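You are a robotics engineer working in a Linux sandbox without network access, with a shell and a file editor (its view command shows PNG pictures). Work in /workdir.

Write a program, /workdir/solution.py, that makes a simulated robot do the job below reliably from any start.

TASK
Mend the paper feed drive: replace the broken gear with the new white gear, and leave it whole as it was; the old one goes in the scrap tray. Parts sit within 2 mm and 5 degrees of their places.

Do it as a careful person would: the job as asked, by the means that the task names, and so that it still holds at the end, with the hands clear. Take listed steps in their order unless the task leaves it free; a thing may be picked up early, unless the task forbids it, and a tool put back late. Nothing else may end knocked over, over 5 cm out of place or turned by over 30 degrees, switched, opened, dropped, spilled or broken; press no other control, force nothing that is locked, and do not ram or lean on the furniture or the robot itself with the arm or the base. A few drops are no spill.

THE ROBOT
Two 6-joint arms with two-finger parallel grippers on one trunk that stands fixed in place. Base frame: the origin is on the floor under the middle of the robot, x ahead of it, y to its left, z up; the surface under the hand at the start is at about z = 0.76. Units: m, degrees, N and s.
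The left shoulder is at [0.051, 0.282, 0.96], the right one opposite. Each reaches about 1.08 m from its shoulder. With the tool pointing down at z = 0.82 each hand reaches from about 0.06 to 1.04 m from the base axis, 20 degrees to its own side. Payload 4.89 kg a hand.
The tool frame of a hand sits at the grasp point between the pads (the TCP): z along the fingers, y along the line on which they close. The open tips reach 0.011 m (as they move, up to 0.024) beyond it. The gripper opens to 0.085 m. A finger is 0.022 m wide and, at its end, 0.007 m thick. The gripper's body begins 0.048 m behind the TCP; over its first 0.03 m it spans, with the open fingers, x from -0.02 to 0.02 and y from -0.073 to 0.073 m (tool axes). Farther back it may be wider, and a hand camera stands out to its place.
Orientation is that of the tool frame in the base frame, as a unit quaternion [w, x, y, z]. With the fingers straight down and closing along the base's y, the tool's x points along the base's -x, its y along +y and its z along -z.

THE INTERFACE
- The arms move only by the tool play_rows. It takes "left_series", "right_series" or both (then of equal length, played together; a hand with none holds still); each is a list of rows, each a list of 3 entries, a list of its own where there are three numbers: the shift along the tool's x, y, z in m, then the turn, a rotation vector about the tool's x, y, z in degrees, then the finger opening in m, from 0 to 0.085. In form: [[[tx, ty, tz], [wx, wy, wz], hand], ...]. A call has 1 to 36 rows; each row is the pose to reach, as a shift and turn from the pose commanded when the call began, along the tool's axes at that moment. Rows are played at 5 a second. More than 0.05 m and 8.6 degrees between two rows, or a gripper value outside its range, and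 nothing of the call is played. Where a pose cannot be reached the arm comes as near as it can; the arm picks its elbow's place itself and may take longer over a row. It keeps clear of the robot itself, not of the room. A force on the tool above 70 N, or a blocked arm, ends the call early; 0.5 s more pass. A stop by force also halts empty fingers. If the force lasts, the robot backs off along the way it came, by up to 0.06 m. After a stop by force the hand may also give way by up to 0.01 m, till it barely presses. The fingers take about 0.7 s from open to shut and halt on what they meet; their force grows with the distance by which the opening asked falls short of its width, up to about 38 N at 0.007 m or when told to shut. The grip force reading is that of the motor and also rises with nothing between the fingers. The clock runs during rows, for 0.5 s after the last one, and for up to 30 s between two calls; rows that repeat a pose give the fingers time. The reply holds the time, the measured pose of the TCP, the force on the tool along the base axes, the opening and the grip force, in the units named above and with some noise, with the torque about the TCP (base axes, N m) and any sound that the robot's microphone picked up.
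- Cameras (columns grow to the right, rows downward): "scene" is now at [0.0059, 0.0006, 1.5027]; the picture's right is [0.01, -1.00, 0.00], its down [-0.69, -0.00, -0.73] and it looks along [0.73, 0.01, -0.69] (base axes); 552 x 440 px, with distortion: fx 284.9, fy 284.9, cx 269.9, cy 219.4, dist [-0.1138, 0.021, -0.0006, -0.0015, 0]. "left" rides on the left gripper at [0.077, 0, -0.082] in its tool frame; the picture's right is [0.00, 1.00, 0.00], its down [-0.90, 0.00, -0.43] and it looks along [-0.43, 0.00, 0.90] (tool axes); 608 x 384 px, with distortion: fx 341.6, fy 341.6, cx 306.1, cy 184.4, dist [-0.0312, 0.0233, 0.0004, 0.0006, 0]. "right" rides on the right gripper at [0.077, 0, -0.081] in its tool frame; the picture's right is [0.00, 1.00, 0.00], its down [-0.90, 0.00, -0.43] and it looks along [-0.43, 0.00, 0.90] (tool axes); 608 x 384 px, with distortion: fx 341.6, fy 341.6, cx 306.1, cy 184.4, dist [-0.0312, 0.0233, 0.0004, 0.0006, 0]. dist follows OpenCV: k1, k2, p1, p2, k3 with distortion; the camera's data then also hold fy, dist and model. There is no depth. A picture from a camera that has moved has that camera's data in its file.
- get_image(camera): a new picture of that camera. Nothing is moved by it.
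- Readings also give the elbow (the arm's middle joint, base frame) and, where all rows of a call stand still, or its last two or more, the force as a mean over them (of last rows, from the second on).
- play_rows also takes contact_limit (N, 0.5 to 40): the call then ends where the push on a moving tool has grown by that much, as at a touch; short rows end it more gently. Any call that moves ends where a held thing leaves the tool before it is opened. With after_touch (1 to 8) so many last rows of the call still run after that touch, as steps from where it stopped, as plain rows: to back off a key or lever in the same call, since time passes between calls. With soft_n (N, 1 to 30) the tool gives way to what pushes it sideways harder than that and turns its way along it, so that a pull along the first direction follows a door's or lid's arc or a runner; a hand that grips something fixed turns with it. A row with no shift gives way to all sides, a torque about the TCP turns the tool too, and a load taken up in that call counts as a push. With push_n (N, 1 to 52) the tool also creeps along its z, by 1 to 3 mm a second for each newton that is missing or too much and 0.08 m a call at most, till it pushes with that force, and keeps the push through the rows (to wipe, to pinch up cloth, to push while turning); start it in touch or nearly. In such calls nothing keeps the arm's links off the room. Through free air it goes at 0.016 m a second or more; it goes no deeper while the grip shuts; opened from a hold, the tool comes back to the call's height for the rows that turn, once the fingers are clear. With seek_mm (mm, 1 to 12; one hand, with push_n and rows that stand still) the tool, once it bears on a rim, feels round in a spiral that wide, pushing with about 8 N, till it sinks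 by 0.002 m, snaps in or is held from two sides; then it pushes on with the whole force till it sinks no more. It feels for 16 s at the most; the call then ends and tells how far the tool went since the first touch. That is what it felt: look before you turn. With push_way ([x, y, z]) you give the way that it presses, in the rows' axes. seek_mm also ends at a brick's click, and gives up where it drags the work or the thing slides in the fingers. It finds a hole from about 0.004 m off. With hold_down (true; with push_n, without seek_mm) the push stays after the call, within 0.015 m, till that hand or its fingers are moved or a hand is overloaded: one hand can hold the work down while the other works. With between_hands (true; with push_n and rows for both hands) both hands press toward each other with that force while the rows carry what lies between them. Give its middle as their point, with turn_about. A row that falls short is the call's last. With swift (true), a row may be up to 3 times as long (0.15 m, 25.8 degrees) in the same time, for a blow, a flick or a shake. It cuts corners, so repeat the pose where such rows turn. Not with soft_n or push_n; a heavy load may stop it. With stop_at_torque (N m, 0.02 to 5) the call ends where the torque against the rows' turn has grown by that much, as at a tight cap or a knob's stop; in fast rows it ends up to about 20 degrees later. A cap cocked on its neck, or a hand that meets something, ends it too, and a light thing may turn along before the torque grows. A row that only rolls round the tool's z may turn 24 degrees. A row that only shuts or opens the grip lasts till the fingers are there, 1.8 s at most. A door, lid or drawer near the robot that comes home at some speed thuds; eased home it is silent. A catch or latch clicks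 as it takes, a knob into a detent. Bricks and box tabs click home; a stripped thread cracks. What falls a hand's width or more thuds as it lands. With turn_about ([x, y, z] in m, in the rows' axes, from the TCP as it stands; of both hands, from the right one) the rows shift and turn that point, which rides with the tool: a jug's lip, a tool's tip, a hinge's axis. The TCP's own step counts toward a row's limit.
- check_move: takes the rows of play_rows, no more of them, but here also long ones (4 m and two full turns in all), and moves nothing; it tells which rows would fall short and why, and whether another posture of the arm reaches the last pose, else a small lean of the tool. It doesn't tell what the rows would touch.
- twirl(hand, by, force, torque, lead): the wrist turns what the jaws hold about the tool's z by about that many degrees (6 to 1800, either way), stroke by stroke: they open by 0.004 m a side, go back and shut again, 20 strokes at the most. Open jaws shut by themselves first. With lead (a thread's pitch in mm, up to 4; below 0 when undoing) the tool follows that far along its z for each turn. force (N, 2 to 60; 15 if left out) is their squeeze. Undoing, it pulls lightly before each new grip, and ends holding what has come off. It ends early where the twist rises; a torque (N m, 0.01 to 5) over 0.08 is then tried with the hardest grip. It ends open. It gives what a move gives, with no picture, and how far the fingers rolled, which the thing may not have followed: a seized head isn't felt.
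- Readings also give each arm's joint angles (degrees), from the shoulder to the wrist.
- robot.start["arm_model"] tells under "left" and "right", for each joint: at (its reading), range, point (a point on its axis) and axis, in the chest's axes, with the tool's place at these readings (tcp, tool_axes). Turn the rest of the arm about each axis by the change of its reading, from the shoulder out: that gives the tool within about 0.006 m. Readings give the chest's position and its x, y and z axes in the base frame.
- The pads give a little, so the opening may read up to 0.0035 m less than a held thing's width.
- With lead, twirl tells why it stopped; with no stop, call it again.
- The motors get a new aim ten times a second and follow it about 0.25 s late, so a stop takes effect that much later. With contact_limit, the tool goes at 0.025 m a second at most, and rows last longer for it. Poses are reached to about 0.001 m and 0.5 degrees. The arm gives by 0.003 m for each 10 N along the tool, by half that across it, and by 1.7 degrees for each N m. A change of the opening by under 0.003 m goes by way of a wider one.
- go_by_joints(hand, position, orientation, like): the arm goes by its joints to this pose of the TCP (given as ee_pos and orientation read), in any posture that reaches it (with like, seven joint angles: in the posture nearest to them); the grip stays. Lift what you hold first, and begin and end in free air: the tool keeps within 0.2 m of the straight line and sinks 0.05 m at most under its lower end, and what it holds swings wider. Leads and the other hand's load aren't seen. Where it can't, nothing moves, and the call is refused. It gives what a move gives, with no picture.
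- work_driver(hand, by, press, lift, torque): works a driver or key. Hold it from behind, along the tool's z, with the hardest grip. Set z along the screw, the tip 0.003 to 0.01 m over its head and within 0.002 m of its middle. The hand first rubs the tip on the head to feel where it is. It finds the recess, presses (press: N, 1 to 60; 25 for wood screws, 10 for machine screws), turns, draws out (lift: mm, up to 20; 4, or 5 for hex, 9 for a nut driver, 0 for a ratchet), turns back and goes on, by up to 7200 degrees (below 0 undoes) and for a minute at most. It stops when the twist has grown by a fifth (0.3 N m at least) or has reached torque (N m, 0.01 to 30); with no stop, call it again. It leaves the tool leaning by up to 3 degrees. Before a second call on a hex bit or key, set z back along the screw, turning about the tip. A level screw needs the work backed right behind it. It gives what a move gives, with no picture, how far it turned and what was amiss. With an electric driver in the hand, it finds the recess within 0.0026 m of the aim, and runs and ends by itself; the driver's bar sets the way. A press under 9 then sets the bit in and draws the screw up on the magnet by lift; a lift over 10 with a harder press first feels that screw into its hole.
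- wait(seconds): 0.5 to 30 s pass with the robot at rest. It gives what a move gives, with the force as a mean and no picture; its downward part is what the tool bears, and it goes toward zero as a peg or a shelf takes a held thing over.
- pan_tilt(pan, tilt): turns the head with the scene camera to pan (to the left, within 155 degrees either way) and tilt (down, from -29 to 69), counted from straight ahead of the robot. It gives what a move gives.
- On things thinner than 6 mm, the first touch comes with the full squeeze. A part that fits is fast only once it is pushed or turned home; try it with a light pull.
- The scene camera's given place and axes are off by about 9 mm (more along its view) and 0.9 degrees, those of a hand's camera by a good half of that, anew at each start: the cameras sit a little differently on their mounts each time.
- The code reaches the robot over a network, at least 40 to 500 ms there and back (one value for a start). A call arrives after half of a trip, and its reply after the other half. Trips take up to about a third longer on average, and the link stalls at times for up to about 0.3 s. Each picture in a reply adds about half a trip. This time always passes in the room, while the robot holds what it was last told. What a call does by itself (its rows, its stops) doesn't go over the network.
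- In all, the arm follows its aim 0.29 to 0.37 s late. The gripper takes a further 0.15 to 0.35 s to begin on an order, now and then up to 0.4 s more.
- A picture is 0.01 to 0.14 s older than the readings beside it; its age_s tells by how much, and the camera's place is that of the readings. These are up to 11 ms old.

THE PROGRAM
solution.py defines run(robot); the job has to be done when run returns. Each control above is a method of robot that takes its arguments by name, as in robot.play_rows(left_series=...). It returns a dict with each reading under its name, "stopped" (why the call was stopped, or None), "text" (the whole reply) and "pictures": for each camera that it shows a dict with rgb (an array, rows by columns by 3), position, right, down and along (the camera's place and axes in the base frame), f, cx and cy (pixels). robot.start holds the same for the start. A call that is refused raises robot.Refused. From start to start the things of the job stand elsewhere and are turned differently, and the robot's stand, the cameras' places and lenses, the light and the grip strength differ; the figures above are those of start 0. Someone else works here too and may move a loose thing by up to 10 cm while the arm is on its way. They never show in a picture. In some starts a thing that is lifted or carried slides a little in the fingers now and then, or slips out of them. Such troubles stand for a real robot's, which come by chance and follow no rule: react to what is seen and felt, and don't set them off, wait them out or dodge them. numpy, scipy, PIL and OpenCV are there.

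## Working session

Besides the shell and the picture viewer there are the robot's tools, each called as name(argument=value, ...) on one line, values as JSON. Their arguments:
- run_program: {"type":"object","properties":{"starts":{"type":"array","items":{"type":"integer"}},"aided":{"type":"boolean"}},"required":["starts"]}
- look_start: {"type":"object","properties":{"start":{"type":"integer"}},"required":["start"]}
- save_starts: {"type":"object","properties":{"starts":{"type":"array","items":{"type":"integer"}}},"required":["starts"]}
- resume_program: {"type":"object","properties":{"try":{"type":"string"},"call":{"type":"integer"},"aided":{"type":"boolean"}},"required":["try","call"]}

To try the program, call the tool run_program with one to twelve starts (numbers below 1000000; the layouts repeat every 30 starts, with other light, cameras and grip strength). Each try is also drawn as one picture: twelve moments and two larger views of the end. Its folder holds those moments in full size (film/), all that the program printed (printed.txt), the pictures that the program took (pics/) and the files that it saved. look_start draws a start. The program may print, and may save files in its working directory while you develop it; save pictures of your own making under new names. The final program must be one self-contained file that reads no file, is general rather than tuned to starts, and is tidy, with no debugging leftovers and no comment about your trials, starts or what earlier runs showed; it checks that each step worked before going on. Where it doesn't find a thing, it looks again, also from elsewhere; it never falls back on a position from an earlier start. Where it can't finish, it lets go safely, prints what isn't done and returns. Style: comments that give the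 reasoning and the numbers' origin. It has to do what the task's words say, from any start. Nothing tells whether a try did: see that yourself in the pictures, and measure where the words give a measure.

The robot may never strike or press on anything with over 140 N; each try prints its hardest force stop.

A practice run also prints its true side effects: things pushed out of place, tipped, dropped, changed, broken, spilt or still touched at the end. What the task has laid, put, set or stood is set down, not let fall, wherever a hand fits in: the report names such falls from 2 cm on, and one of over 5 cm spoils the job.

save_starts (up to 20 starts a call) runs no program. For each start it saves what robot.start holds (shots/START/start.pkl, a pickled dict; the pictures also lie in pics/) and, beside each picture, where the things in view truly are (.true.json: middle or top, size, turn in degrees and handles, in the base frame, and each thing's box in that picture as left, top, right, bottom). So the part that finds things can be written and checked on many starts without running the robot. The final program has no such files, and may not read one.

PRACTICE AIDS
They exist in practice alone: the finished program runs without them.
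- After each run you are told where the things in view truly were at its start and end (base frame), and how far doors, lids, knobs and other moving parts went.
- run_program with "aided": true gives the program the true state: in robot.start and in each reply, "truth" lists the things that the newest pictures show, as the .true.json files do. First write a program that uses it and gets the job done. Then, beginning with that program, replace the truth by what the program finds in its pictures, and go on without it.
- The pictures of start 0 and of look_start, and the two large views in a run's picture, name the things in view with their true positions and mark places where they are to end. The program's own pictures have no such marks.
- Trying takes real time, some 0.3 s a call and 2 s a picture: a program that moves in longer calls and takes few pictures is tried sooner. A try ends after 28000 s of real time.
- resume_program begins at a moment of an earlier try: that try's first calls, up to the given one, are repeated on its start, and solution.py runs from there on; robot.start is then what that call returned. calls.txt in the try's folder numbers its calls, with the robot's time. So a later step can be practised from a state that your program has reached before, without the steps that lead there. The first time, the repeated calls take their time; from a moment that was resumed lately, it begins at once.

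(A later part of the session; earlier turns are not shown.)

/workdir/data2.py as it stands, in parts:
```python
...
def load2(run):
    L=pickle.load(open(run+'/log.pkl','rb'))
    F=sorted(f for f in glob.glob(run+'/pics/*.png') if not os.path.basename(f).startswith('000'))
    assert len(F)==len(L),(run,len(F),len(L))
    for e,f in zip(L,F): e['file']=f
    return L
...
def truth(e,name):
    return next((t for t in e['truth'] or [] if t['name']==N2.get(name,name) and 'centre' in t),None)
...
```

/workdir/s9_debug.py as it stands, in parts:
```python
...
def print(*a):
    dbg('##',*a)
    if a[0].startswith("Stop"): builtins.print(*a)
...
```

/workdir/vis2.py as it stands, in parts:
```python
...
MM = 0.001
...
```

run_program(starts=[1012,1013,1014,1015,1016,1017,1018,1019,1020])

```text
start 1012: the program ran to its end; ended at 297 s after 126 calls; force stops 0; side effects: none; picture: runs/048_start1012/film.png
truly, at the start (base frame, m): black gear middle [0.79, -0.007, 0.81], turned -90.0 degrees; white gear middle [0.674, 0.129, 0.777], turned -96.0 degrees; blue gear middle [0.79, -0.062, 0.816], turned -90.0 degrees; clear gear cover middle [0.79, -0.03, 0.82], turned -90.0 degrees; broken gear middle [0.79, -0.034, 0.814], turned -90.0 degrees; scrap tray top [0.726, -0.234, 0.764], turned -61.0 degrees; gear peg board middle [0.716, 0.163, 0.768], turned -96.0 degrees; scrap tray middle [0.726, -0.234, 0.772], turned -61.0 degrees; leaflet middle [0.976, 0.175, 0.893], turned -81.0 degrees
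truly, at the end (base frame, m): black gear middle [0.79, -0.007, 0.81], turned -90.0 degrees; white gear middle [0.79, -0.034, 0.814], turned -90.0 degrees; blue gear middle [0.79, -0.063, 0.816], turned -90.0 degrees; clear gear cover middle [0.79, -0.03, 0.82], turned -90.0 degrees; broken gear middle [0.726, -0.234, 0.775], turned -91.0 degrees; scrap tray top [0.726, -0.234, 0.764], turned -61.0 degrees
Done: find the things.
Going on from a fresh look: the cover slipped out of the fingers.
Done: take the cover off.
Done: take the blue gear off.
Done: scrap the broken gear.
Done: fit the white gear.
Done: refit the blue gear.
Done: refit the cover.
Done: check the scrap tray.

start 1013: the program ran to its end; ended at 230 s after 108 calls; force stops 0; side effects: none; picture: runs/048_start1013/film.png
truly, at the start (base frame, m): black gear middle [0.89, -0.057, 0.81], turned -90.0 degrees; white gear middle [0.758, 0.107, 0.777], turned -99.0 degrees; blue gear middle [0.89, -0.112, 0.816], turned -90.0 degrees; clear gear cover middle [0.89, -0.08, 0.82], turned -90.0 degrees; broken gear middle [0.89, -0.084, 0.814], turned -90.0 degrees; scrap tray top [0.878, -0.343, 0.764], turned -94.0 degrees; scrap tray middle [0.878, -0.343, 0.772], turned -94.0 degrees; gear peg board middle [0.801, 0.138, 0.768], turned -99.0 degrees; printer module middle [1.008, -0.419, 0.779], turned 88.0 degrees; small module board middle [1.027, -0.419, 0.786], turned 88.0 degrees; printer module middle [1.009, -0.499, 0.779], turned 88.0 degrees
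truly, at the end (base frame, m): black gear middle [0.89, -0.057, 0.81], turned -90.0 degrees; white gear middle [0.89, -0.083, 0.814], turned -105.0 degrees; blue gear middle [0.89, -0.112, 0.816], turned -92.0 degrees; clear gear cover middle [0.89, -0.08, 0.82], turned -90.0 degrees; broken gear middle [0.879, -0.342, 0.775], turned -95.0 degrees; scrap tray top [0.878, -0.343, 0.764], turned -94.0 degrees
Done: find the things.
Done: take the cover off.
Done: take the blue gear off.
Done: scrap the broken gear.
Done: fit the white gear.
Done: refit the blue gear.
Done: refit the cover.
Done: check the scrap tray.

start 1014: the program ran to its end; ended at 617 s after 258 calls; force stops 0; side effects: none; picture: runs/048_start1014/film.png
truly, at the start (base frame, m): black gear middle [0.79, -0.007, 0.81], turned -90.0 degrees; white gear middle [0.698, 0.126, 0.777], turned -51.0 degrees; blue gear middle [0.79, -0.062, 0.816], turned -90.0 degrees; clear gear cover middle [0.79, -0.03, 0.82], turned -90.0 degrees; broken gear middle [0.79, -0.034, 0.814], turned -90.0 degrees; scrap tray top [0.676, -0.235, 0.764], turned -104.0 degrees; gear peg board middle [0.704, 0.18, 0.768], turned -51.0 degrees; scrap tray middle [0.676, -0.235, 0.772], turned -104.0 degrees; leaflet middle [0.949, 0.084, 0.893], turned -86.0 degrees; printer module middle [0.908, -0.369, 0.779], turned 88.0 degrees; small module board middle [0.927, -0.369, 0.786], turned 88.0 degrees; printer module middle [0.909, -0.449, 0.779], turned 88.0 degrees; small module board middle [0.928, -0.45, 0.786], turned 88.0 degrees
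truly, at the end (base frame, m): black gear middle [0.79, -0.007, 0.81], turned -90.0 degrees; white gear middle [0.79, -0.034, 0.814], turned -57.0 degrees; blue gear middle [0.712, 0.033, 0.782], turned -47.0 degrees; clear gear cover middle [0.67, -0.03, 0.778], turned -90.0 degrees; broken gear middle [0.675, -0.235, 0.775], turned -89.0 degrees; scrap tray top [0.676, -0.235, 0.764], turned -104.0 degrees; scrap tray middle [0.676, -0.235, 0.772], turned -104.0 degrees
Done: find the things.
Done: take the cover off.
Done: take the blue gear off.
Done: scrap the broken gear.
Done: fit the white gear.
Going on from a fresh look: the blue gear slipped out of the fingers.
Stopping, because the blue gear is not to be seen. Not done: refit the blue gear, refit the cover, check the scrap tray.

start 1015: the program ran to its end; ended at 273 s after 123 calls; force stops 0; side effects: none; picture: runs/048_start1015/film.png
truly, at the start (base frame, m): black gear middle [0.84, 0.093, 0.81], turned -90.0 degrees; white gear middle [0.726, 0.302, 0.777], turned -113.0 degrees; blue gear middle [0.84, 0.038, 0.816], turned -90.0 degrees; clear gear cover middle [0.84, 0.07, 0.82], turned -90.0 degrees; broken gear middle [0.84, 0.066, 0.814], turned -90.0 degrees; scrap tray top [0.736, 0.066, 0.767], turned -22.0 degrees; gear peg board middle [0.775, 0.323, 0.768], turned -113.0 degrees; scrap tray middle [0.736, 0.066, 0.775], turned -22.0 degrees
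truly, at the end (base frame, m): black gear middle [0.84, 0.093, 0.81], turned -90.0 degrees; white gear middle [0.84, 0.066, 0.814], turned -105.0 degrees; blue gear middle [0.84, 0.037, 0.816], turned -91.0 degrees; clear gear cover middle [0.84, 0.07, 0.82], turned -90.0 degrees; broken gear middle [0.734, 0.066, 0.778], turned -96.0 degrees; scrap tray top [0.736, 0.066, 0.767], turned -22.0 degrees
Done: find the things.
Done: take the cover off.
Done: take the blue gear off.
Done: scrap the broken gear.
Done: fit the white gear.
Going on from a fresh look: the blue gear has moved.
Done: refit the blue gear.
Done: refit the cover.
Done: check the scrap tray.

start 1016: the program ran to its end; ended at 247 s after 109 calls; force stops 0; side effects: none; picture: runs/048_start1016/film.png
truly, at the start (base frame, m): black gear middle [0.84, 0.043, 0.81], turned -90.0 degrees; white gear middle [0.768, 0.211, 0.777], turned -88.0 degrees; blue gear middle [0.84, -0.012, 0.816], turned -90.0 degrees; clear gear cover middle [0.84, 0.02, 0.82], turned -90.0 degrees; broken gear middle [0.84, 0.016, 0.814], turned -90.0 degrees; scrap tray top [0.769, -0.177, 0.764], turned -87.0 degrees; scrap tray middle [0.769, -0.177, 0.772], turned -87.0 degrees; gear peg board middle [0.805, 0.25, 0.768], turned -88.0 degrees
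truly, at the end (base frame, m): black gear middle [0.84, 0.043, 0.81], turned -90.0 degrees; white gear middle [0.84, 0.016, 0.814], turned -90.0 degrees; blue gear middle [0.84, -0.012, 0.816], turned -89.0 degrees; clear gear cover middle [0.84, 0.02, 0.82], turned -90.0 degrees; broken gear middle [0.77, -0.176, 0.775], turned -87.0 degrees; scrap tray top [0.769, -0.177, 0.764], turned -87.0 degrees
Done: find the things.
Done: take the cover off.
Done: take the blue gear off.
Done: scrap the broken gear.
Done: fit the white gear.
Done: refit the blue gear.
Done: refit the cover.
Done: check the scrap tray.

start 1017: the program ran to its end; ended at 262 s after 110 calls; force stops 0; side effects: none; picture: runs/048_start1017/film.png
truly, at the start (base frame, m): black gear middle [0.84, -0.057, 0.81], turned -90.0 degrees; white gear middle [0.707, 0.052, 0.777], turned -76.0 degrees; blue gear middle [0.84, -0.112, 0.816], turned -90.0 degrees; clear gear cover middle [0.84, -0.08, 0.82], turned -90.0 degrees; broken gear middle [0.84, -0.084, 0.814], turned -90.0 degrees; scrap tray top [0.781, -0.371, 0.764], turned -123.0 degrees; scrap tray middle [0.781, -0.371, 0.772], turned -123.0 degrees; gear peg board middle [0.734, 0.098, 0.768], turned -76.0 degrees; printer module middle [0.958, -0.419, 0.779], turned 88.0 degrees; small module board middle [0.977, -0.419, 0.786], turned 88.0 degrees; printer module middle [0.959, -0.499, 0.779], turned 88.0 degrees; small module board middle [0.979, -0.5, 0.786], turned 88.0 degrees
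truly, at the end (base frame, m): black gear middle [0.84, -0.057, 0.81], turned -90.0 degrees; white gear middle [0.84, -0.083, 0.814], turned -75.0 degrees; blue gear middle [0.84, -0.112, 0.816], turned -90.0 degrees; clear gear cover middle [0.84, -0.08, 0.82], turned -90.0 degrees; broken gear middle [0.78, -0.369, 0.775], turned -93.0 degrees; scrap tray top [0.781, -0.371, 0.764], turned -123.0 degrees; scrap tray middle [0.781, -0.371, 0.772], turned -123.0 degrees
Done: find the things.
Done: take the cover off.
Done: take the blue gear off.
Done: scrap the broken gear.
Done: fit the white gear.
Done: refit the blue gear.
Done: refit the cover.
Done: check the scrap tray.

start 1018: the program ran to its end; ended at 244 s after 124 calls; force stops 0; side effects: none; picture: runs/048_start1018/film.png
truly, at the start (base frame, m): black gear middle [0.79, -0.007, 0.81], turned -90.0 degrees; white gear middle [0.682, 0.181, 0.777], turned -104.0 degrees; blue gear middle [0.79, -0.062, 0.816], turned -90.0 degrees; clear gear cover middle [0.79, -0.03, 0.82], turned -90.0 degrees; broken gear middle [0.79, -0.034, 0.814], turned -90.0 degrees; scrap tray top [0.828, -0.216, 0.764], turned -68.0 degrees; gear peg board middle [0.728, 0.208, 0.768], turned -104.0 degrees; leaflet middle [0.986, 0.104, 0.893], turned -89.0 degrees; scrap tray middle [0.828, -0.216, 0.772], turned -68.0 degrees
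truly, at the end (base frame, m): black gear middle [0.79, -0.007, 0.81], turned -90.0 degrees; white gear middle [0.79, -0.034, 0.814], turned -105.0 degrees; blue gear middle [0.79, -0.062, 0.816], turned -90.0 degrees; clear gear cover middle [0.79, -0.03, 0.82], turned -90.0 degrees; broken gear middle [0.828, -0.216, 0.775], turned -82.0 degrees; scrap tray top [0.828, -0.216, 0.764], turned -68.0 degrees
Done: find the things.
Done: take the cover off.
Done: take the blue gear off.
Done: scrap the broken gear.
Done: fit the white gear.
Done: refit the blue gear.
Done: refit the cover.
Done: check the scrap tray.

start 1019: the program ran to its end; ended at 229 s after 108 calls; force stops 0; side effects: none; picture: runs/048_start1019/film.png
truly, at the start (base frame, m): black gear middle [0.84, -0.007, 0.81], turned -90.0 degrees; white gear middle [0.727, 0.202, 0.777], turned -103.0 degrees; blue gear middle [0.84, -0.062, 0.816], turned -90.0 degrees; clear gear cover middle [0.84, -0.03, 0.82], turned -90.0 degrees; broken gear middle [0.84, -0.034, 0.814], turned -90.0 degrees; scrap tray top [0.769, -0.224, 0.764], turned -57.0 degrees; scrap tray middle [0.769, -0.224, 0.772], turned -57.0 degrees; gear peg board middle [0.773, 0.231, 0.768], turned -103.0 degrees; printer module middle [0.958, -0.369, 0.779], turned 88.0 degrees; small module board middle [0.977, -0.369, 0.786], turned 88.0 degrees; printer module middle [0.959, -0.449, 0.779], turned 88.0 degrees; small module board middle [0.978, -0.45, 0.786], turned 88.0 degrees
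truly, at the end (base frame, m): black gear middle [0.84, -0.007, 0.81], turned -90.0 degrees; white gear middle [0.84, -0.033, 0.814], turned -105.0 degrees; blue gear middle [0.84, -0.063, 0.816], turned -89.0 degrees; clear gear cover middle [0.84, -0.03, 0.82], turned -90.0 degrees; broken gear middle [0.768, -0.222, 0.775], turned -88.0 degrees; scrap tray top [0.769, -0.224, 0.764], turned -57.0 degrees
Done: find the things.
Done: take the cover off.
Done: take the blue gear off.
Done: scrap the broken gear.
Done: fit the white gear.
Done: refit the blue gear.
Done: refit the cover.
Done: check the scrap tray.

start 1020: the program ran to its end; ended at 234 s after 109 calls; force stops 0; side effects: none; picture: runs/048_start1020/film.png
truly, at the start (base frame, m): black gear middle [0.79, 0.043, 0.81], turned -90.0 degrees; white gear middle [0.672, 0.172, 0.777], turned -71.0 degrees; blue gear middle [0.79, -0.012, 0.816], turned -90.0 degrees; clear gear cover middle [0.79, 0.02, 0.82], turned -90.0 degrees; broken gear middle [0.79, 0.016, 0.814], turned -90.0 degrees; scrap tray top [0.721, -0.245, 0.764], turned -92.0 degrees; scrap tray middle [0.721, -0.245, 0.772], turned -92.0 degrees; gear peg board middle [0.695, 0.22, 0.768], turned -71.0 degrees; printer module middle [0.908, -0.319, 0.779], turned 88.0 degrees; small module board middle [0.927, -0.319, 0.786], turned 88.0 degrees; printer module middle [0.909, -0.399, 0.779], turned 88.0 degrees; small module board middle [0.928, -0.4, 0.786], turned 88.0 degrees
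truly, at the end (base frame, m): black gear middle [0.79, 0.043, 0.81], turned -90.0 degrees; white gear middle [0.79, 0.016, 0.814], turned -75.0 degrees; blue gear middle [0.79, -0.012, 0.816], turned -90.0 degrees; clear gear cover middle [0.79, 0.02, 0.82], turned -90.0 degrees; broken gear middle [0.721, -0.244, 0.775], turned -92.0 degrees; scrap tray top [0.721, -0.245, 0.764], turned -92.0 degrees
Done: find the things.
Done: take the cover off.
Done: take the blue gear off.
Done: scrap the broken gear.
Done: fit the white gear.
Done: refit the blue gear.
Done: refit the cover.
Done: check the scrap tray.
```

run_program(starts=[1021,1022,1023,1024,1025,1026,1027,1028,1029])

```text
start 1021: the program ran to its end; ended at 294 s after 125 calls; force stops 0; side effects: none; picture: runs/049_start1021/film.png
truly, at the start (base frame, m): black gear middle [0.74, 0.143, 0.81], turned -90.0 degrees; white gear middle [0.669, 0.334, 0.777], turned -68.0 degrees; blue gear middle [0.74, 0.088, 0.816], turned -90.0 degrees; clear gear cover middle [0.74, 0.12, 0.82], turned -90.0 degrees; broken gear middle [0.74, 0.116, 0.814], turned -90.0 degrees; scrap tray top [0.647, -0.141, 0.764], turned -112.0 degrees; scrap tray middle [0.647, -0.141, 0.772], turned -112.0 degrees; gear peg board middle [0.69, 0.383, 0.768], turned -68.0 degrees; printer module middle [0.858, -0.219, 0.779], turned 88.0 degrees; small module board middle [0.877, -0.219, 0.786], turned 88.0 degrees; printer module middle [0.859, -0.299, 0.779], turned 88.0 degrees; small module board middle [0.878, -0.3, 0.786], turned 88.0 degrees; printer module middle [0.926, -0.22, 0.779], turned 89.0 degrees; small module board middle [0.945, -0.221, 0.786], turned 89.0 degrees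; printer module middle [0.925, -0.3, 0.779], turned 90.0 degrees
truly, at the end (base frame, m): black gear middle [0.74, 0.143, 0.81], turned -90.0 degrees; white gear middle [0.74, 0.117, 0.814], turned -75.0 degrees; blue gear middle [0.74, 0.087, 0.816], turned -90.0 degrees; clear gear cover middle [0.74, 0.12, 0.82], turned -90.0 degrees; broken gear middle [0.646, -0.141, 0.775], turned -97.0 degrees; scrap tray top [0.647, -0.141, 0.764], turned -112.0 degrees; gear peg board middle [0.689, 0.385, 0.768], turned -67.0 degrees
Done: find the things.
Done: take the cover off.
Done: take the blue gear off.
Done: scrap the broken gear.
Done: fit the white gear.
Done: refit the blue gear.
Done: refit the cover.
Done: check the scrap tray.

start 1022: the program ran to its end; ended at 267 s after 109 calls; force stops 0; side effects: none; picture: runs/049_start1022/film.png
truly, at the start (base frame, m): black gear middle [0.84, -0.007, 0.81], turned -90.0 degrees; white gear middle [0.74, 0.186, 0.777], turned -78.0 degrees; blue gear middle [0.84, -0.062, 0.816], turned -90.0 degrees; clear gear cover middle [0.84, -0.03, 0.82], turned -90.0 degrees; broken gear middle [0.84, -0.034, 0.814], turned -90.0 degrees; scrap tray top [0.786, -0.324, 0.764], turned -109.0 degrees; gear peg board middle [0.769, 0.231, 0.768], turned -78.0 degrees; scrap tray middle [0.786, -0.324, 0.772], turned -109.0 degrees
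truly, at the end (base frame, m): black gear middle [0.84, -0.007, 0.81], turned -90.0 degrees; white gear middle [0.84, -0.034, 0.814], turned -75.0 degrees; blue gear middle [0.84, -0.062, 0.816], turned -90.0 degrees; clear gear cover middle [0.84, -0.03, 0.82], turned -90.0 degrees; broken gear middle [0.786, -0.324, 0.775], turned -94.0 degrees; scrap tray top [0.786, -0.324, 0.764], turned -109.0 degrees
Done: find the things.
Done: take the cover off.
Done: take the blue gear off.
Done: scrap the broken gear.
Done: fit the white gear.
Done: refit the blue gear.
Done: refit the cover.
Done: check the scrap tray.

start 1023: the program ran to its end; ended at 252 s after 109 calls; force stops 0; side effects: none; picture: runs/049_start1023/film.png
truly, at the start (base frame, m): black gear middle [0.79, 0.143, 0.81], turned -90.0 degrees; white gear middle [0.689, 0.349, 0.777], turned -90.0 degrees; blue gear middle [0.79, 0.088, 0.816], turned -90.0 degrees; clear gear cover middle [0.79, 0.12, 0.82], turned -90.0 degrees; broken gear middle [0.79, 0.116, 0.814], turned -90.0 degrees; scrap tray top [0.699, 0.119, 0.767], turned 0.0 degrees; gear peg board middle [0.727, 0.387, 0.768], turned -90.0 degrees
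truly, at the end (base frame, m): black gear middle [0.79, 0.143, 0.81], turned -90.0 degrees; white gear middle [0.79, 0.117, 0.814], turned -91.0 degrees; blue gear middle [0.79, 0.088, 0.816], turned -77.0 degrees; clear gear cover middle [0.79, 0.12, 0.82], turned -90.0 degrees; broken gear middle [0.697, 0.123, 0.778], turned -82.0 degrees; scrap tray top [0.699, 0.119, 0.767], turned 0.0 degrees; gear peg board middle [0.727, 0.388, 0.768], turned -90.0 degrees
Done: find the things.
Done: take the cover off.
Done: take the blue gear off.
Done: scrap the broken gear.
Done: fit the white gear.
Done: refit the blue gear.
Done: refit the cover.
Done: check the scrap tray.

start 1024: the program ran to its end; ended at 233 s after 107 calls; force stops 0; side effects: none; picture: runs/049_start1024/film.png
truly, at the start (base frame, m): black gear middle [0.84, -0.007, 0.81], turned -90.0 degrees; white gear middle [0.735, 0.212, 0.777], turned -120.0 degrees; blue gear middle [0.84, -0.062, 0.816], turned -90.0 degrees; clear gear cover middle [0.84, -0.03, 0.82], turned -90.0 degrees; broken gear middle [0.84, -0.034, 0.814], turned -90.0 degrees; scrap tray top [0.737, -0.04, 0.767], turned -129.0 degrees; printer module middle [0.958, -0.369, 0.779], turned 88.0 degrees; small module board middle [0.977, -0.369, 0.786], turned 88.0 degrees; printer module middle [0.959, -0.449, 0.779], turned 88.0 degrees; small module board middle [0.978, -0.45, 0.786], turned 88.0 degrees; printer module middle [1.026, -0.37, 0.779], turned 89.0 degrees; gear peg board middle [0.788, 0.226, 0.768], turned -120.0 degrees; scrap tray middle [0.736, -0.04, 0.775], turned -129.0 degrees; small module board middle [1.045, -0.371, 0.786], turned 89.0 degrees; printer module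 middle [1.025, -0.45, 0.779], turned 90.0 degrees; small module board middle [1.045, -0.45, 0.786], turned 90.0 degrees
truly, at the end (base frame, m): black gear middle [0.84, -0.007, 0.81], turned -90.0 degrees; white gear middle [0.84, -0.034, 0.814], turned -120.0 degrees; blue gear middle [0.84, -0.063, 0.817], turned -101.0 degrees; clear gear cover middle [0.84, -0.03, 0.82], turned -90.0 degrees; broken gear middle [0.735, -0.039, 0.778], turned -83.0 degrees; scrap tray top [0.737, -0.04, 0.767], turned -129.0 degrees
Done: find the things.
Done: take the cover off.
Done: take the blue gear off.
Done: scrap the broken gear.
Done: fit the white gear.
Done: refit the blue gear.
Done: refit the cover.
Done: check the scrap tray.

start 1025: the program ran to its end; ended at 234 s after 113 calls; force stops 0; side effects: none; picture: runs/049_start1025/film.png
truly, at the start (base frame, m): black gear middle [0.79, -0.007, 0.81], turned -90.0 degrees; white gear middle [0.628, 0.17, 0.777], turned -93.0 degrees; blue gear middle [0.79, -0.062, 0.816], turned -90.0 degrees; clear gear cover middle [0.79, -0.03, 0.82], turned -90.0 degrees; broken gear middle [0.79, -0.034, 0.814], turned -90.0 degrees; scrap tray top [0.692, -0.289, 0.764], turned -70.0 degrees; scrap tray middle [0.692, -0.289, 0.772], turned -70.0 degrees; gear peg board middle [0.668, 0.206, 0.768], turned -93.0 degrees
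truly, at the end (base frame, m): black gear middle [0.79, -0.007, 0.81], turned -90.0 degrees; white gear middle [0.79, -0.033, 0.814], turned -91.0 degrees; blue gear middle [0.79, -0.062, 0.816], turned -90.0 degrees; clear gear cover middle [0.79, -0.03, 0.82], turned -90.0 degrees; broken gear middle [0.691, -0.287, 0.775], turned -85.0 degrees; scrap tray top [0.692, -0.289, 0.764], turned -70.0 degrees; scrap tray middle [0.692, -0.289, 0.772], turned -70.0 degrees
Done: find the things.
Done: take the cover off.
Done: take the blue gear off.
Done: scrap the broken gear.
Done: fit the white gear.
Done: refit the blue gear.
Done: refit the cover.
Done: check the scrap tray.

start 1026: the program ran to its end; ended at 242 s after 113 calls; force stops 0; side effects: none; picture: runs/049_start1026/film.png
truly, at the start (base frame, m): black gear middle [0.79, 0.143, 0.81], turned -90.0 degrees; white gear middle [0.677, 0.357, 0.777], turned -94.0 degrees; blue gear middle [0.79, 0.088, 0.816], turned -90.0 degrees; clear gear cover middle [0.79, 0.12, 0.82], turned -90.0 degrees; broken gear middle [0.79, 0.116, 0.814], turned -90.0 degrees; scrap tray top [0.695, 0.033, 0.767], turned 58.0 degrees; gear peg board middle [0.718, 0.392, 0.768], turned -94.0 degrees; scrap tray middle [0.695, 0.033, 0.775], turned 58.0 degrees
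truly, at the end (base frame, m): black gear middle [0.79, 0.143, 0.81], turned -90.0 degrees; white gear middle [0.79, 0.116, 0.814], turned -91.0 degrees; blue gear middle [0.79, 0.088, 0.816], turned -89.0 degrees; clear gear cover middle [0.79, 0.12, 0.82], turned -90.0 degrees; broken gear middle [0.695, 0.032, 0.778], turned -90.0 degrees; scrap tray top [0.695, 0.033, 0.767], turned 58.0 degrees; gear peg board middle [0.72, 0.394, 0.768], turned -93.0 degrees
Done: find the things.
Done: take the cover off.
Done: take the blue gear off.
Done: scrap the broken gear.
Done: fit the white gear.
Done: refit the blue gear.
Done: refit the cover.
Done: check the scrap tray.

start 1027: the program ran to its end; ended at 242 s after 117 calls; force stops 0; side effects: none; picture: runs/049_start1027/film.png
truly, at the start (base frame, m): black gear middle [0.84, 0.143, 0.81], turned -90.0 degrees; white gear middle [0.716, 0.352, 0.777], turned -108.0 degrees; blue gear middle [0.84, 0.088, 0.816], turned -90.0 degrees; clear gear cover middle [0.84, 0.12, 0.82], turned -90.0 degrees; broken gear middle [0.84, 0.116, 0.814], turned -90.0 degrees; scrap tray top [0.745, -0.08, 0.764], turned -94.0 degrees; scrap tray middle [0.745, -0.08, 0.772], turned -94.0 degrees; gear peg board middle [0.764, 0.376, 0.768], turned -108.0 degrees; printer module middle [0.958, -0.219, 0.779], turned 88.0 degrees; printer module middle [0.959, -0.299, 0.779], turned 88.0 degrees; small module board middle [0.977, -0.219, 0.786], turned 88.0 degrees; small module board middle [0.978, -0.3, 0.786], turned 88.0 degrees
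truly, at the end (base frame, m): black gear middle [0.84, 0.143, 0.81], turned -90.0 degrees; white gear middle [0.84, 0.117, 0.814], turned -104.0 degrees; blue gear middle [0.84, 0.088, 0.816], turned -90.0 degrees; clear gear cover middle [0.84, 0.12, 0.82], turned -90.0 degrees; broken gear middle [0.745, -0.08, 0.775], turned -94.0 degrees; scrap tray top [0.745, -0.08, 0.764], turned -94.0 degrees; gear peg board middle [0.763, 0.378, 0.768], turned -108.0 degrees
Done: find the things.
Done: take the cover off.
Done: take the blue gear off.
Done: scrap the broken gear.
Done: fit the white gear.
Done: refit the blue gear.
Done: refit the cover.
Done: check the scrap tray.

start 1028: the program ran to its end; ended at 295 s after 130 calls; force stops 0; side effects: none; picture: runs/049_start1028/film.png
truly, at the start (base frame, m): black gear middle [0.74, 0.143, 0.81], turned -90.0 degrees; white gear middle [0.645, 0.377, 0.777], turned -123.0 degrees; blue gear middle [0.74, 0.088, 0.816], turned -90.0 degrees; clear gear cover middle [0.74, 0.12, 0.82], turned -90.0 degrees; broken gear middle [0.74, 0.116, 0.814], turned -90.0 degrees; scrap tray top [0.725, -0.111, 0.764], turned -105.0 degrees; scrap tray middle [0.725, -0.111, 0.772], turned -105.0 degrees; gear peg board middle [0.698, 0.388, 0.768], turned -123.0 degrees; leaflet middle [0.926, 0.323, 0.893], turned -86.0 degrees; printer module middle [0.858, -0.219, 0.779], turned 88.0 degrees; small module board middle [0.877, -0.219, 0.786], turned 88.0 degrees; printer module middle [0.859, -0.299, 0.779], turned 88.0 degrees; small module board middle [0.878, -0.3, 0.786], turned 88.0 degrees; printer module middle [0.926, -0.22, 0.779], turned 89.0 degrees; small module board middle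 [0.945, -0.221, 0.786], turned 89.0 degrees; printer module middle [0.925, -0.3, 0.779], turned 90.0 degrees
truly, at the end (base frame, m): black gear middle [0.74, 0.143, 0.81], turned -90.0 degrees; white gear middle [0.74, 0.116, 0.814], turned -121.0 degrees; blue gear middle [0.74, 0.087, 0.816], turned -91.0 degrees; clear gear cover middle [0.74, 0.12, 0.82], turned -90.0 degrees; broken gear middle [0.723, -0.111, 0.775], turned -85.0 degrees; scrap tray top [0.725, -0.112, 0.764], turned -105.0 degrees; gear peg board middle [0.697, 0.389, 0.768], turned -124.0 degrees
Done: find the things.
Done: take the cover off.
Done: take the blue gear off.
Going on from a fresh look: the broken gear slipped out of the fingers.
Done: scrap the broken gear.
Done: fit the white gear.
Done: refit the blue gear.
Done: refit the cover.
Done: check the scrap tray.

start 1029: the program ran to its end; ended at 256 s after 109 calls; force stops 0; side effects: none; picture: runs/049_start1029/film.png
truly, at the start (base frame, m): black gear middle [0.84, 0.043, 0.81], turned -90.0 degrees; white gear middle [0.75, 0.242, 0.777], turned -104.0 degrees; blue gear middle [0.84, -0.012, 0.816], turned -90.0 degrees; clear gear cover middle [0.84, 0.02, 0.82], turned -90.0 degrees; broken gear middle [0.84, 0.016, 0.814], turned -90.0 degrees; scrap tray top [0.728, 0.047, 0.767], turned 120.0 degrees; gear peg board middle [0.797, 0.27, 0.768], turned -104.0 degrees
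truly, at the end (base frame, m): black gear middle [0.84, 0.043, 0.81], turned -90.0 degrees; white gear middle [0.84, 0.016, 0.814], turned -105.0 degrees; blue gear middle [0.84, -0.013, 0.816], turned -90.0 degrees; clear gear cover middle [0.84, 0.02, 0.82], turned -90.0 degrees; broken gear middle [0.728, 0.046, 0.778], turned -91.0 degrees; scrap tray top [0.728, 0.047, 0.767], turned 120.0 degrees
Done: find the things.
Done: take the cover off.
Done: take the blue gear off.
Done: scrap the broken gear.
Done: fit the white gear.
Done: refit the blue gear.
Done: refit the cover.
Done: check the scrap tray.
```

View /workdir/runs/048_start1014/film.png

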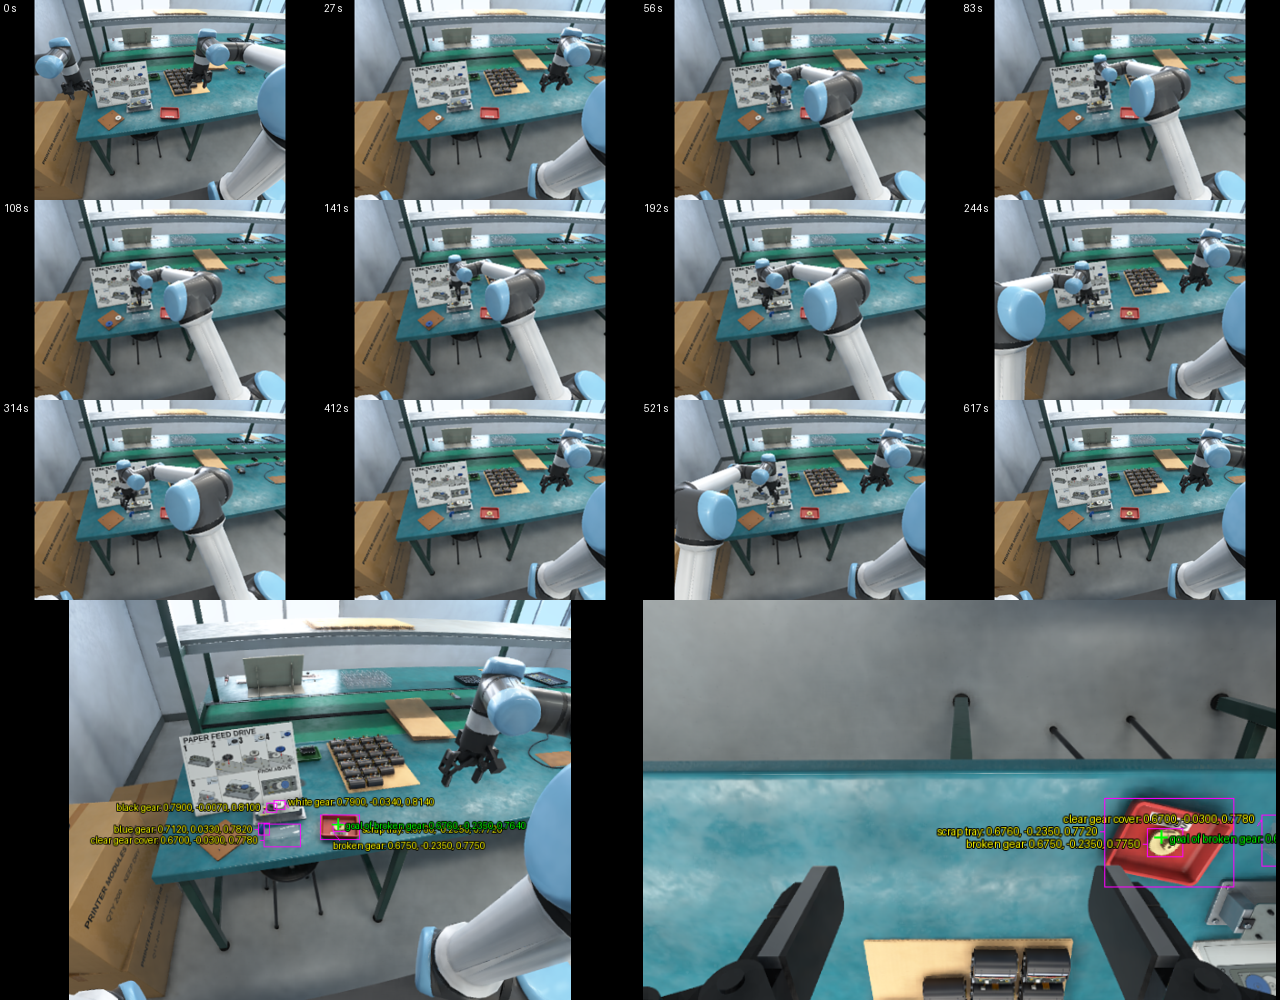

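```bash
cd /workdir; ls runs/048_start1014/pics | grep png | tr '\n' ' '; cat show.py crop.py mkresume.py replay.py data2.py; sed -n 80,112p runs/048_start1014/calls.txt | tr '\n' ';'
```

```text
000_left.png 000_right.png 000_scene.png 003_left.png 006_left.png 008_left.png 011_left.png 013_left.png 016_left.png 020_right.png 023_right.png 025_right.png 028_right.png 030_right.png 039_right.png 046_right.png 048_right.png 056_right.png 063_right.png 066_right.png 075_right.png 081_right.png 083_right.png 091_right.png 097_right.png 100_right.png 103_right.png 111_right.png 114_right.png 116_right.png 118_right.png 121_right.png 123_right.png 126_right.png 128_right.png 132_left.png 134_left.png 137_left.png 139_left.png 141_left.png 144_left.png 146_left.png 148_left.png 152_left.png 154_left.png 156_left.png 158_left.png 161_left.png 163_left.png 167_right.png 169_right.png 172_right.png 174_right.png 176_right.png 178_right.png 180_right.png 184_right.png 186_right.png 188_right.png 190_right.png 192_right.png 195_right.png 197_right.png 199_right.png 201_right.png 203_right.png 206_right.png 208_right.png 210_right.png 212_right.png 216_left.png 218_left.png 220_left.png 222_left.png 224_left.png 227_left.png 229_left.png 231_left.png 233_left.png 235_left.png 238_left.png 240_left.png 242_left.png 244_left.png 246_left.png 248_left.png 251_left.png 253_left.png 256_left.png 258_left.png 260_left.png 263_left.png 265_left.png 267_left.png 269_left.png 271_left.png 273_left.png 276_left.png 278_left.png 281_right.png 283_right.png 286_right.png 288_right.png 290_right.png 292_right.png 294_right.png 297_left.png 301_right.png from data import *
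import sys,json
run=sys.argv[1]; F=sorted(f for f in glob.glob('runs/'+run+'/pics/*.png') if not os.path.basename(f).startswith('000'))
sel=[int(a) for a in sys.argv[2:]]; ims=[]
for n in sel:
    f=F[n-1]; j=json.load(open(f[:-4]+'.json')); print(n,os.path.basename(f),np.array(j['position'])*1000,j['along'])
    ims.append(label(upright(cv2.imread(f)[...,::-1]),str(n)))
sheet(ims,'pics/z1.png',3 if len(ims)>4 else 2)
from data2 import *
from replay import save,draw
import sys
ims=[]
for a in sys.argv[1:]:
    run,name,*ns=a.split(':'); L=load2(glob.glob('runs/'+run.replace('/','_start'))[0]); name=name.replace('_',' ')
    for n in ns:
        e=L[int(n)-1]; v=view2(e); t=next(truth(x,name) for x in L[int(n)-1::-1] if truth(x,name))
        u=np.clip(v.project(np.array(t['centre'])).astype(int),70,(538,314)); ims.append(draw(v,[],2,(u[0]-70,u[1]-70,u[0]+70,u[1]+70)))
save(ims,'pics/z1.png',5)
"""mkresume.py RUN picture step lost : state as it was at that picture"""
import pickle,sys,numpy as np
run,n,step,lost=sys.argv[1],int(sys.argv[2]),int(sys.argv[3]),sys.argv[4]
L=pickle.load(open(f'runs/{run}/log.pkl','rb')); e=L[n-1]
poses={k:(p.tolist(),R.tolist()) for k,(p,R) in e['poses'].items()}
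mounts={x['side']:(x['mount'].tolist()) for x in L}
casts={x['side']:x['cast'].tolist() for x in L if x['cast'] is not None}
from state import restore
room=restore(run).drive.room.tolist()
open('s9_state.py','w').write(f'''
POSES={poses}
MOUNTS={mounts}
CASTS={casts}
def steps(self):
    def state():
        for t in self.parts+self.supports: t.pose=Pose(*POSES[t.name])
        for a in self.arms: a.mount=np.array(MOUNTS[a.side]); a.cast=np.array(CASTS[a.side],np.float32)
        self.arm=self.arms[{int(e['side']=='right')}]; self.part=self.{lost}; self.part.lost=True; self.drive.room=np.array({room})
        self.overviews=[v for p in LOOKOUTS[:3] for v in self.look_at(np.array([*p,TABLE_Z]),0.5)]
    return [("state",state)]+_steps(self)[{step}:]
_steps=Job.steps; Job.steps=steps
''')
import glob, os, json, cv2, numpy as np, importlib
import final as F
from final import *
np.set_printoptions(suppress=True, linewidth=200, precision=1, floatmode='fixed')
def files(run): return sorted(f for f in glob.glob('runs/'+run+'/pics/*.png') if not os.path.basename(f).startswith('000'))
def cast(run,side): return colour_cast(cv2.imread([f for f in files(run) if side in f][0])[...,::-1])
def view(run,n,w=85,mount=np.zeros(6)):
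    f=files(run)[n-1]; j=json.load(open(f[:-4]+'.json')); j['rgb']=cv2.imread(f)[...,::-1]
    return View(j,w,mount,cast(run,'left' if 'left' in f else 'right'))
def ps(p): return 'None' if not p else '%s yaw %.1f tilt %.1f'%(p.p/MM,p.yaw,p.tilt)
def draw(v,pairs,k=2,box=None):
    im=cv2.resize(np.clip(v.rgb,0,255).astype(np.uint8),None,fx=k,fy=k,interpolation=cv2.INTER_CUBIC)
    for pts,col in pairs:
        for u in v.project(pts): cv2.circle(im,tuple(np.round((u+0.5)*k*16-8).astype(int)),16,col,-1,cv2.LINE_AA,4)
    if box: im=im[box[1]*k:box[3]*k,box[0]*k:box[2]*k]
    return im[::-1,::-1].copy()
def save(ims,f,cols=2):
    while len(ims)%cols: ims.append(0*ims[0])
    cv2.imwrite(f,np.vstack([np.hstack(ims[i:i+cols]) for i in range(0,len(ims),cols)])[...,::-1])
from data import *
def load2(run):
    L=pickle.load(open(run+'/log.pkl','rb'))
    F=sorted(f for f in glob.glob(run+'/pics/*.png') if not os.path.basename(f).startswith('000'))
    assert len(F)==len(L),(run,len(F),len(L))
    for e,f in zip(L,F): e['file']=f
    return L
def view2(e): return View(picture(e),e['w'],e['mount'],cast_of(e))
N2={'cover':'clear gear cover'}
def truth(e,name):
    return next((t for t in e['truth'] or [] if t['name']==N2.get(name,name) and 'centre' in t),None)
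def drops(pattern='runs/019_*'):
    for r in sorted(glob.glob(pattern),key=lambda r:int(r.split('start')[1])):
        L=load2(r)
        for i,e in enumerate(L):
            if e.get('tag','').startswith('far'):
                name=e['tag'][4:]; close=[x for x in L[i+1:i+3] if x.get('tag')=='close '+name]
                t=truth(e,name) or (close and truth(close[0],name))
                yield r[9:],name,e,close,t
80 159.4 s play_rows;81 159.4 s get_image;82 162.5 s play_rows;83 164.9 s play_rows;84 166.6 s play_rows;85 168.5 s play_rows;86 171.7 s play_rows;87 175.8 s play_rows;88 175.9 s get_image;89 181.5 s play_rows;90 181.6 s get_image;91 185.3 s play_rows;92 185.4 s get_image;93 188.6 s play_rows;94 188.7 s get_image;95 192.4 s play_rows;96 192.5 s get_image;97 195.6 s play_rows;98 195.7 s get_image;99 205.5 s play_rows;100 205.5 s get_image;101 209.3 s play_rows;102 209.4 s get_image;103 216.3 s play_rows;104 221.0 s play_rows;105 221.1 s get_image;106 224.8 s play_rows;107 224.9 s get_image;108 231.4 s play_rows;109 231.4 s get_image;110 236.9 s play_rows;111 236.9 s get_image;112 240.7 s play_rows;
```

```bash
cd /workdir && python3 show.py 048_start1014 24 25 26 27 28 29
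```

```text
24 103_right.png [642.1 107.8 916.3] [0.045, 0.4317, -0.9009]
25 111_right.png [ 594.7   12.4 1084.6] [0.4278, 0.0031, -0.9039]
26 114_right.png [748.9  85.1 966. ] [-0.2496, -0.3507, -0.9026]
27 116_right.png [665.1  81.4 967.4] [0.2739, -0.3316, -0.9028]
28 118_right.png [641.4  29.  953.8] [0.4295, -0.0042, -0.903]
29 121_right.png [685.1 -36.5 969.6] [0.1501, 0.4047, -0.902]
```

View /workdir/pics/z1.png

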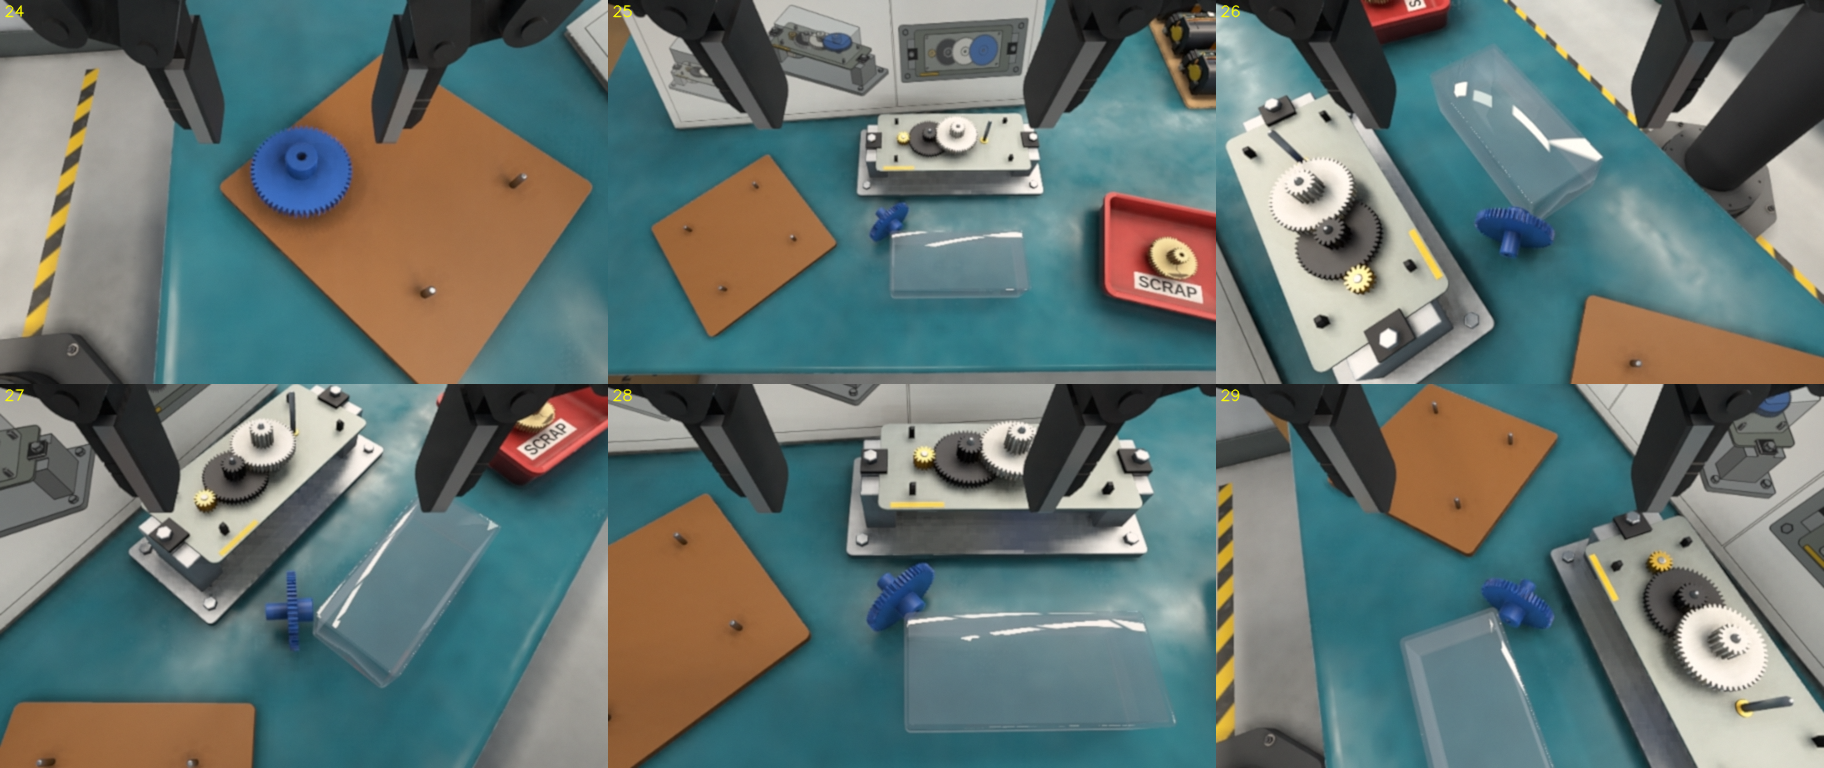

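```bash
cd /workdir && cat data.py | head -40; cat > eps.py <<'F'
"""all logged identify episodes of gears, with truth"""
from data2 import *
import re
def episodes(pats=('runs/0[3-4]*',)):
    for r in sorted(sum([glob.glob(p) for p in pats],[])):
        if not os.path.exists(r+'/log.pkl') or not os.path.exists(r+'/debug.txt'): continue
        txt=open(r+'/debug.txt').read()
        if 'identify' not in txt: continue
        try: L=load2(r)
        except AssertionError: continue
        if not L or 'cast' not in L[0]: continue
        last=None;k=0
        for l in txt.split('\n'):
            m=re.match(r'  pic (\d+) glimpses (\w+ gear) (\[\[.*?\]\])',l)
            if m: last=int(m.group(1)); G=eval(m.group(3)); k=0
            m=re.match(r'  pic (\d+) identify (\w+ gear) .* share ([\d.]+)',l)
            if m and last:
                n=int(m.group(1)); name=m.group(2); es=L[last:n]; last=n
                t=next((truth(x,name) for x in L[n-1::-1] if truth(x,name)),None)
                if es and t and k<len(G): yield r[5:],name,es,np.array(G[k])*MM,t,float(m.group(3))
                k+=1
if __name__=='__main__':
    E=list(episodes()); print(len(E))
    from collections import Counter
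    print(Counter((n,np.hypot(*(g-t['centre'])[:2])<0.04,s>0.5) for r,n,es,g,t,s in E))
    print(Counter(10*round(t['tilt']/10) for r,n,es,g,t,s in E))
    for r,n,es,g,t,s in E:
        if s<=0.5 and np.hypot(*(g-t['centre'])[:2])<0.04: print(r,n,es[0]['n'],len(es),t['centre'],t['tilt'],s)
F
python3 eps.py
```

```text
import glob,pickle,cv2,numpy as np,os
from vis2 import *
np.set_printoptions(suppress=True,linewidth=220,precision=2)
NAMES=dict(cover='clear gear cover',blue='blue gear',old='broken gear',new='white gear',board='gear peg board',tray='scrap tray',black='black gear')
RUNS=sorted(glob.glob('runs/01[134]_start*'),key=lambda r:int(r.split('start')[1]))
def load(run):
    L=pickle.load(open(run+'/log.pkl','rb'))
    F=sorted(f for f in glob.glob(run+'/pics/*.png') if not os.path.basename(f).startswith('000'))
    assert len(F)==len(L),(run,len(F),len(L))
    T={}
    for e,f in zip(L,F):
        e['file']=f
        for t in e['truth'] or []:
            if 'centre' in t: T[t['name']]=t
        e['T']={k:T[n] for k,n in NAMES.items() if n in T}
        e['seen']=[k for k,n in NAMES.items() if any(t['name']==n for t in e['truth'] or [])]
    for k in NAMES:
        first=next((e['T'][k] for e in L if k in e['T']),None)
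        for e in L: e['T'].setdefault(k,first)
    return L
import functools
@functools.lru_cache(None)
def _cast(f): return colour_cast(cv2.imread(f)[...,::-1])
def cast_of(e): return _cast(os.path.dirname(e['file'])+'/000_%s.png'%e['side'])
def picture(e): return dict(e['pic'],rgb=cv2.imread(e['file'])[...,::-1].copy())
def tpose(e,k):
    t=e['T'][k]; return flat(t['centre'][0]*1000,t['centre'][1]*1000,t['foot_top_z'][0]*1000,t['yaw']+90)
def tdrive(L):
    c=L[1]['T']['cover']['centre']; return flat(round(c[0],2)*1000,round(c[1],2)*1000,802)
def sheet(ims,name,cols=3,scale=1):
    ims=[np.ascontiguousarray(np.clip(i,0,255).astype(np.uint8)) for i in ims]
    if scale!=1: ims=[cv2.resize(i,None,fx=scale,fy=scale,interpolation=cv2.INTER_AREA) for i in ims]
    while len(ims)%cols: ims.append(ims[0]*0)
    cv2.imwrite(name,np.vstack([np.hstack(ims[i:i+cols]) for i in range(0,len(ims),cols)])[...,::-1])
def draw(im,px,col=(255,0,255),r=1):
    for p in np.asarray(px).reshape(-1,2): cv2.circle(im,tuple(np.round(p*16).astype(int)),int(r*16),col,-1,16,4)
def label(im,t): cv2.putText(im,t,(4,16),0,0.5,(255,255,0),1,16); return im
def upright(im): return np.ascontiguousarray(im[::-1,::-1])
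131
Counter({('blue gear', np.True_, True): 43, ('white gear', np.True_, True): 28, ('blue gear', np.False_, False): 22, ('blue gear', np.True_, False): 16, ('broken gear', np.True_, True): 14, ('broken gear', np.True_, False): 7, ('white gear', np.False_, False): 1})
Counter({0: 49, 40: 40, 180: 14, 50: 13, 140: 7, 130: 4, 30: 2, 150: 1, 20: 1})
030_start114 broken gear 20 3 [0.79, -0.034, 0.814] 0 0.0
030_start114 broken gear 25 3 [0.79, -0.034, 0.814] 0 0.0
030_start114 broken gear 29 3 [0.79, -0.034, 0.814] 0 0.0
030_start114 broken gear 33 3 [0.79, -0.034, 0.814] 0 0.0
030_start114 broken gear 37 3 [0.79, -0.034, 0.814] 0 0.0
030_start114 broken gear 41 3 [0.79, -0.034, 0.814] 0 0.0
030_start114 broken gear 45 3 [0.79, -0.034, 0.814] 0 0.0
032_start137 blue gear 38 3 [0.763, 0.008, 0.779] 133 0.0
044_start189 blue gear 16 3 [0.849, 0.23, 0.778] 54 0.0
044_start189 blue gear 21 3 [0.849, 0.23, 0.778] 54 0.0
044_start189 blue gear 25 3 [0.849, 0.23, 0.778] 54 0.0
044_start189 blue gear 31 3 [0.849, 0.23, 0.778] 54 0.0
044_start189 blue gear 38 3 [0.849, 0.23, 0.778] 54 0.0
044_start189 blue gear 43 3 [0.849, 0.23, 0.778] 54 0.0
046_start202 blue gear 17 5 [0.859, 0.175, 0.774] 37 0.0
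046_start202 blue gear 29 5 [0.859, 0.175, 0.774] 37 0.0
046_start202 blue gear 40 5 [0.859, 0.175, 0.774] 37 0.0
046_start202 blue gear 53 5 [0.859, 0.175, 0.774] 37 0.0
046_start202 blue gear 65 5 [0.859, 0.175, 0.774] 37 0.0
046_start202 blue gear 77 5 [0.859, 0.175, 0.774] 37 0.0
046_start202 blue gear 94 5 [0.859, 0.175, 0.774] 37 0.0
046_start207 blue gear 51 5 [0.919, 0.206, 0.774] 37 0.0
046_start207 blue gear 62 5 [0.919, 0.206, 0.774] 37 0.0
```

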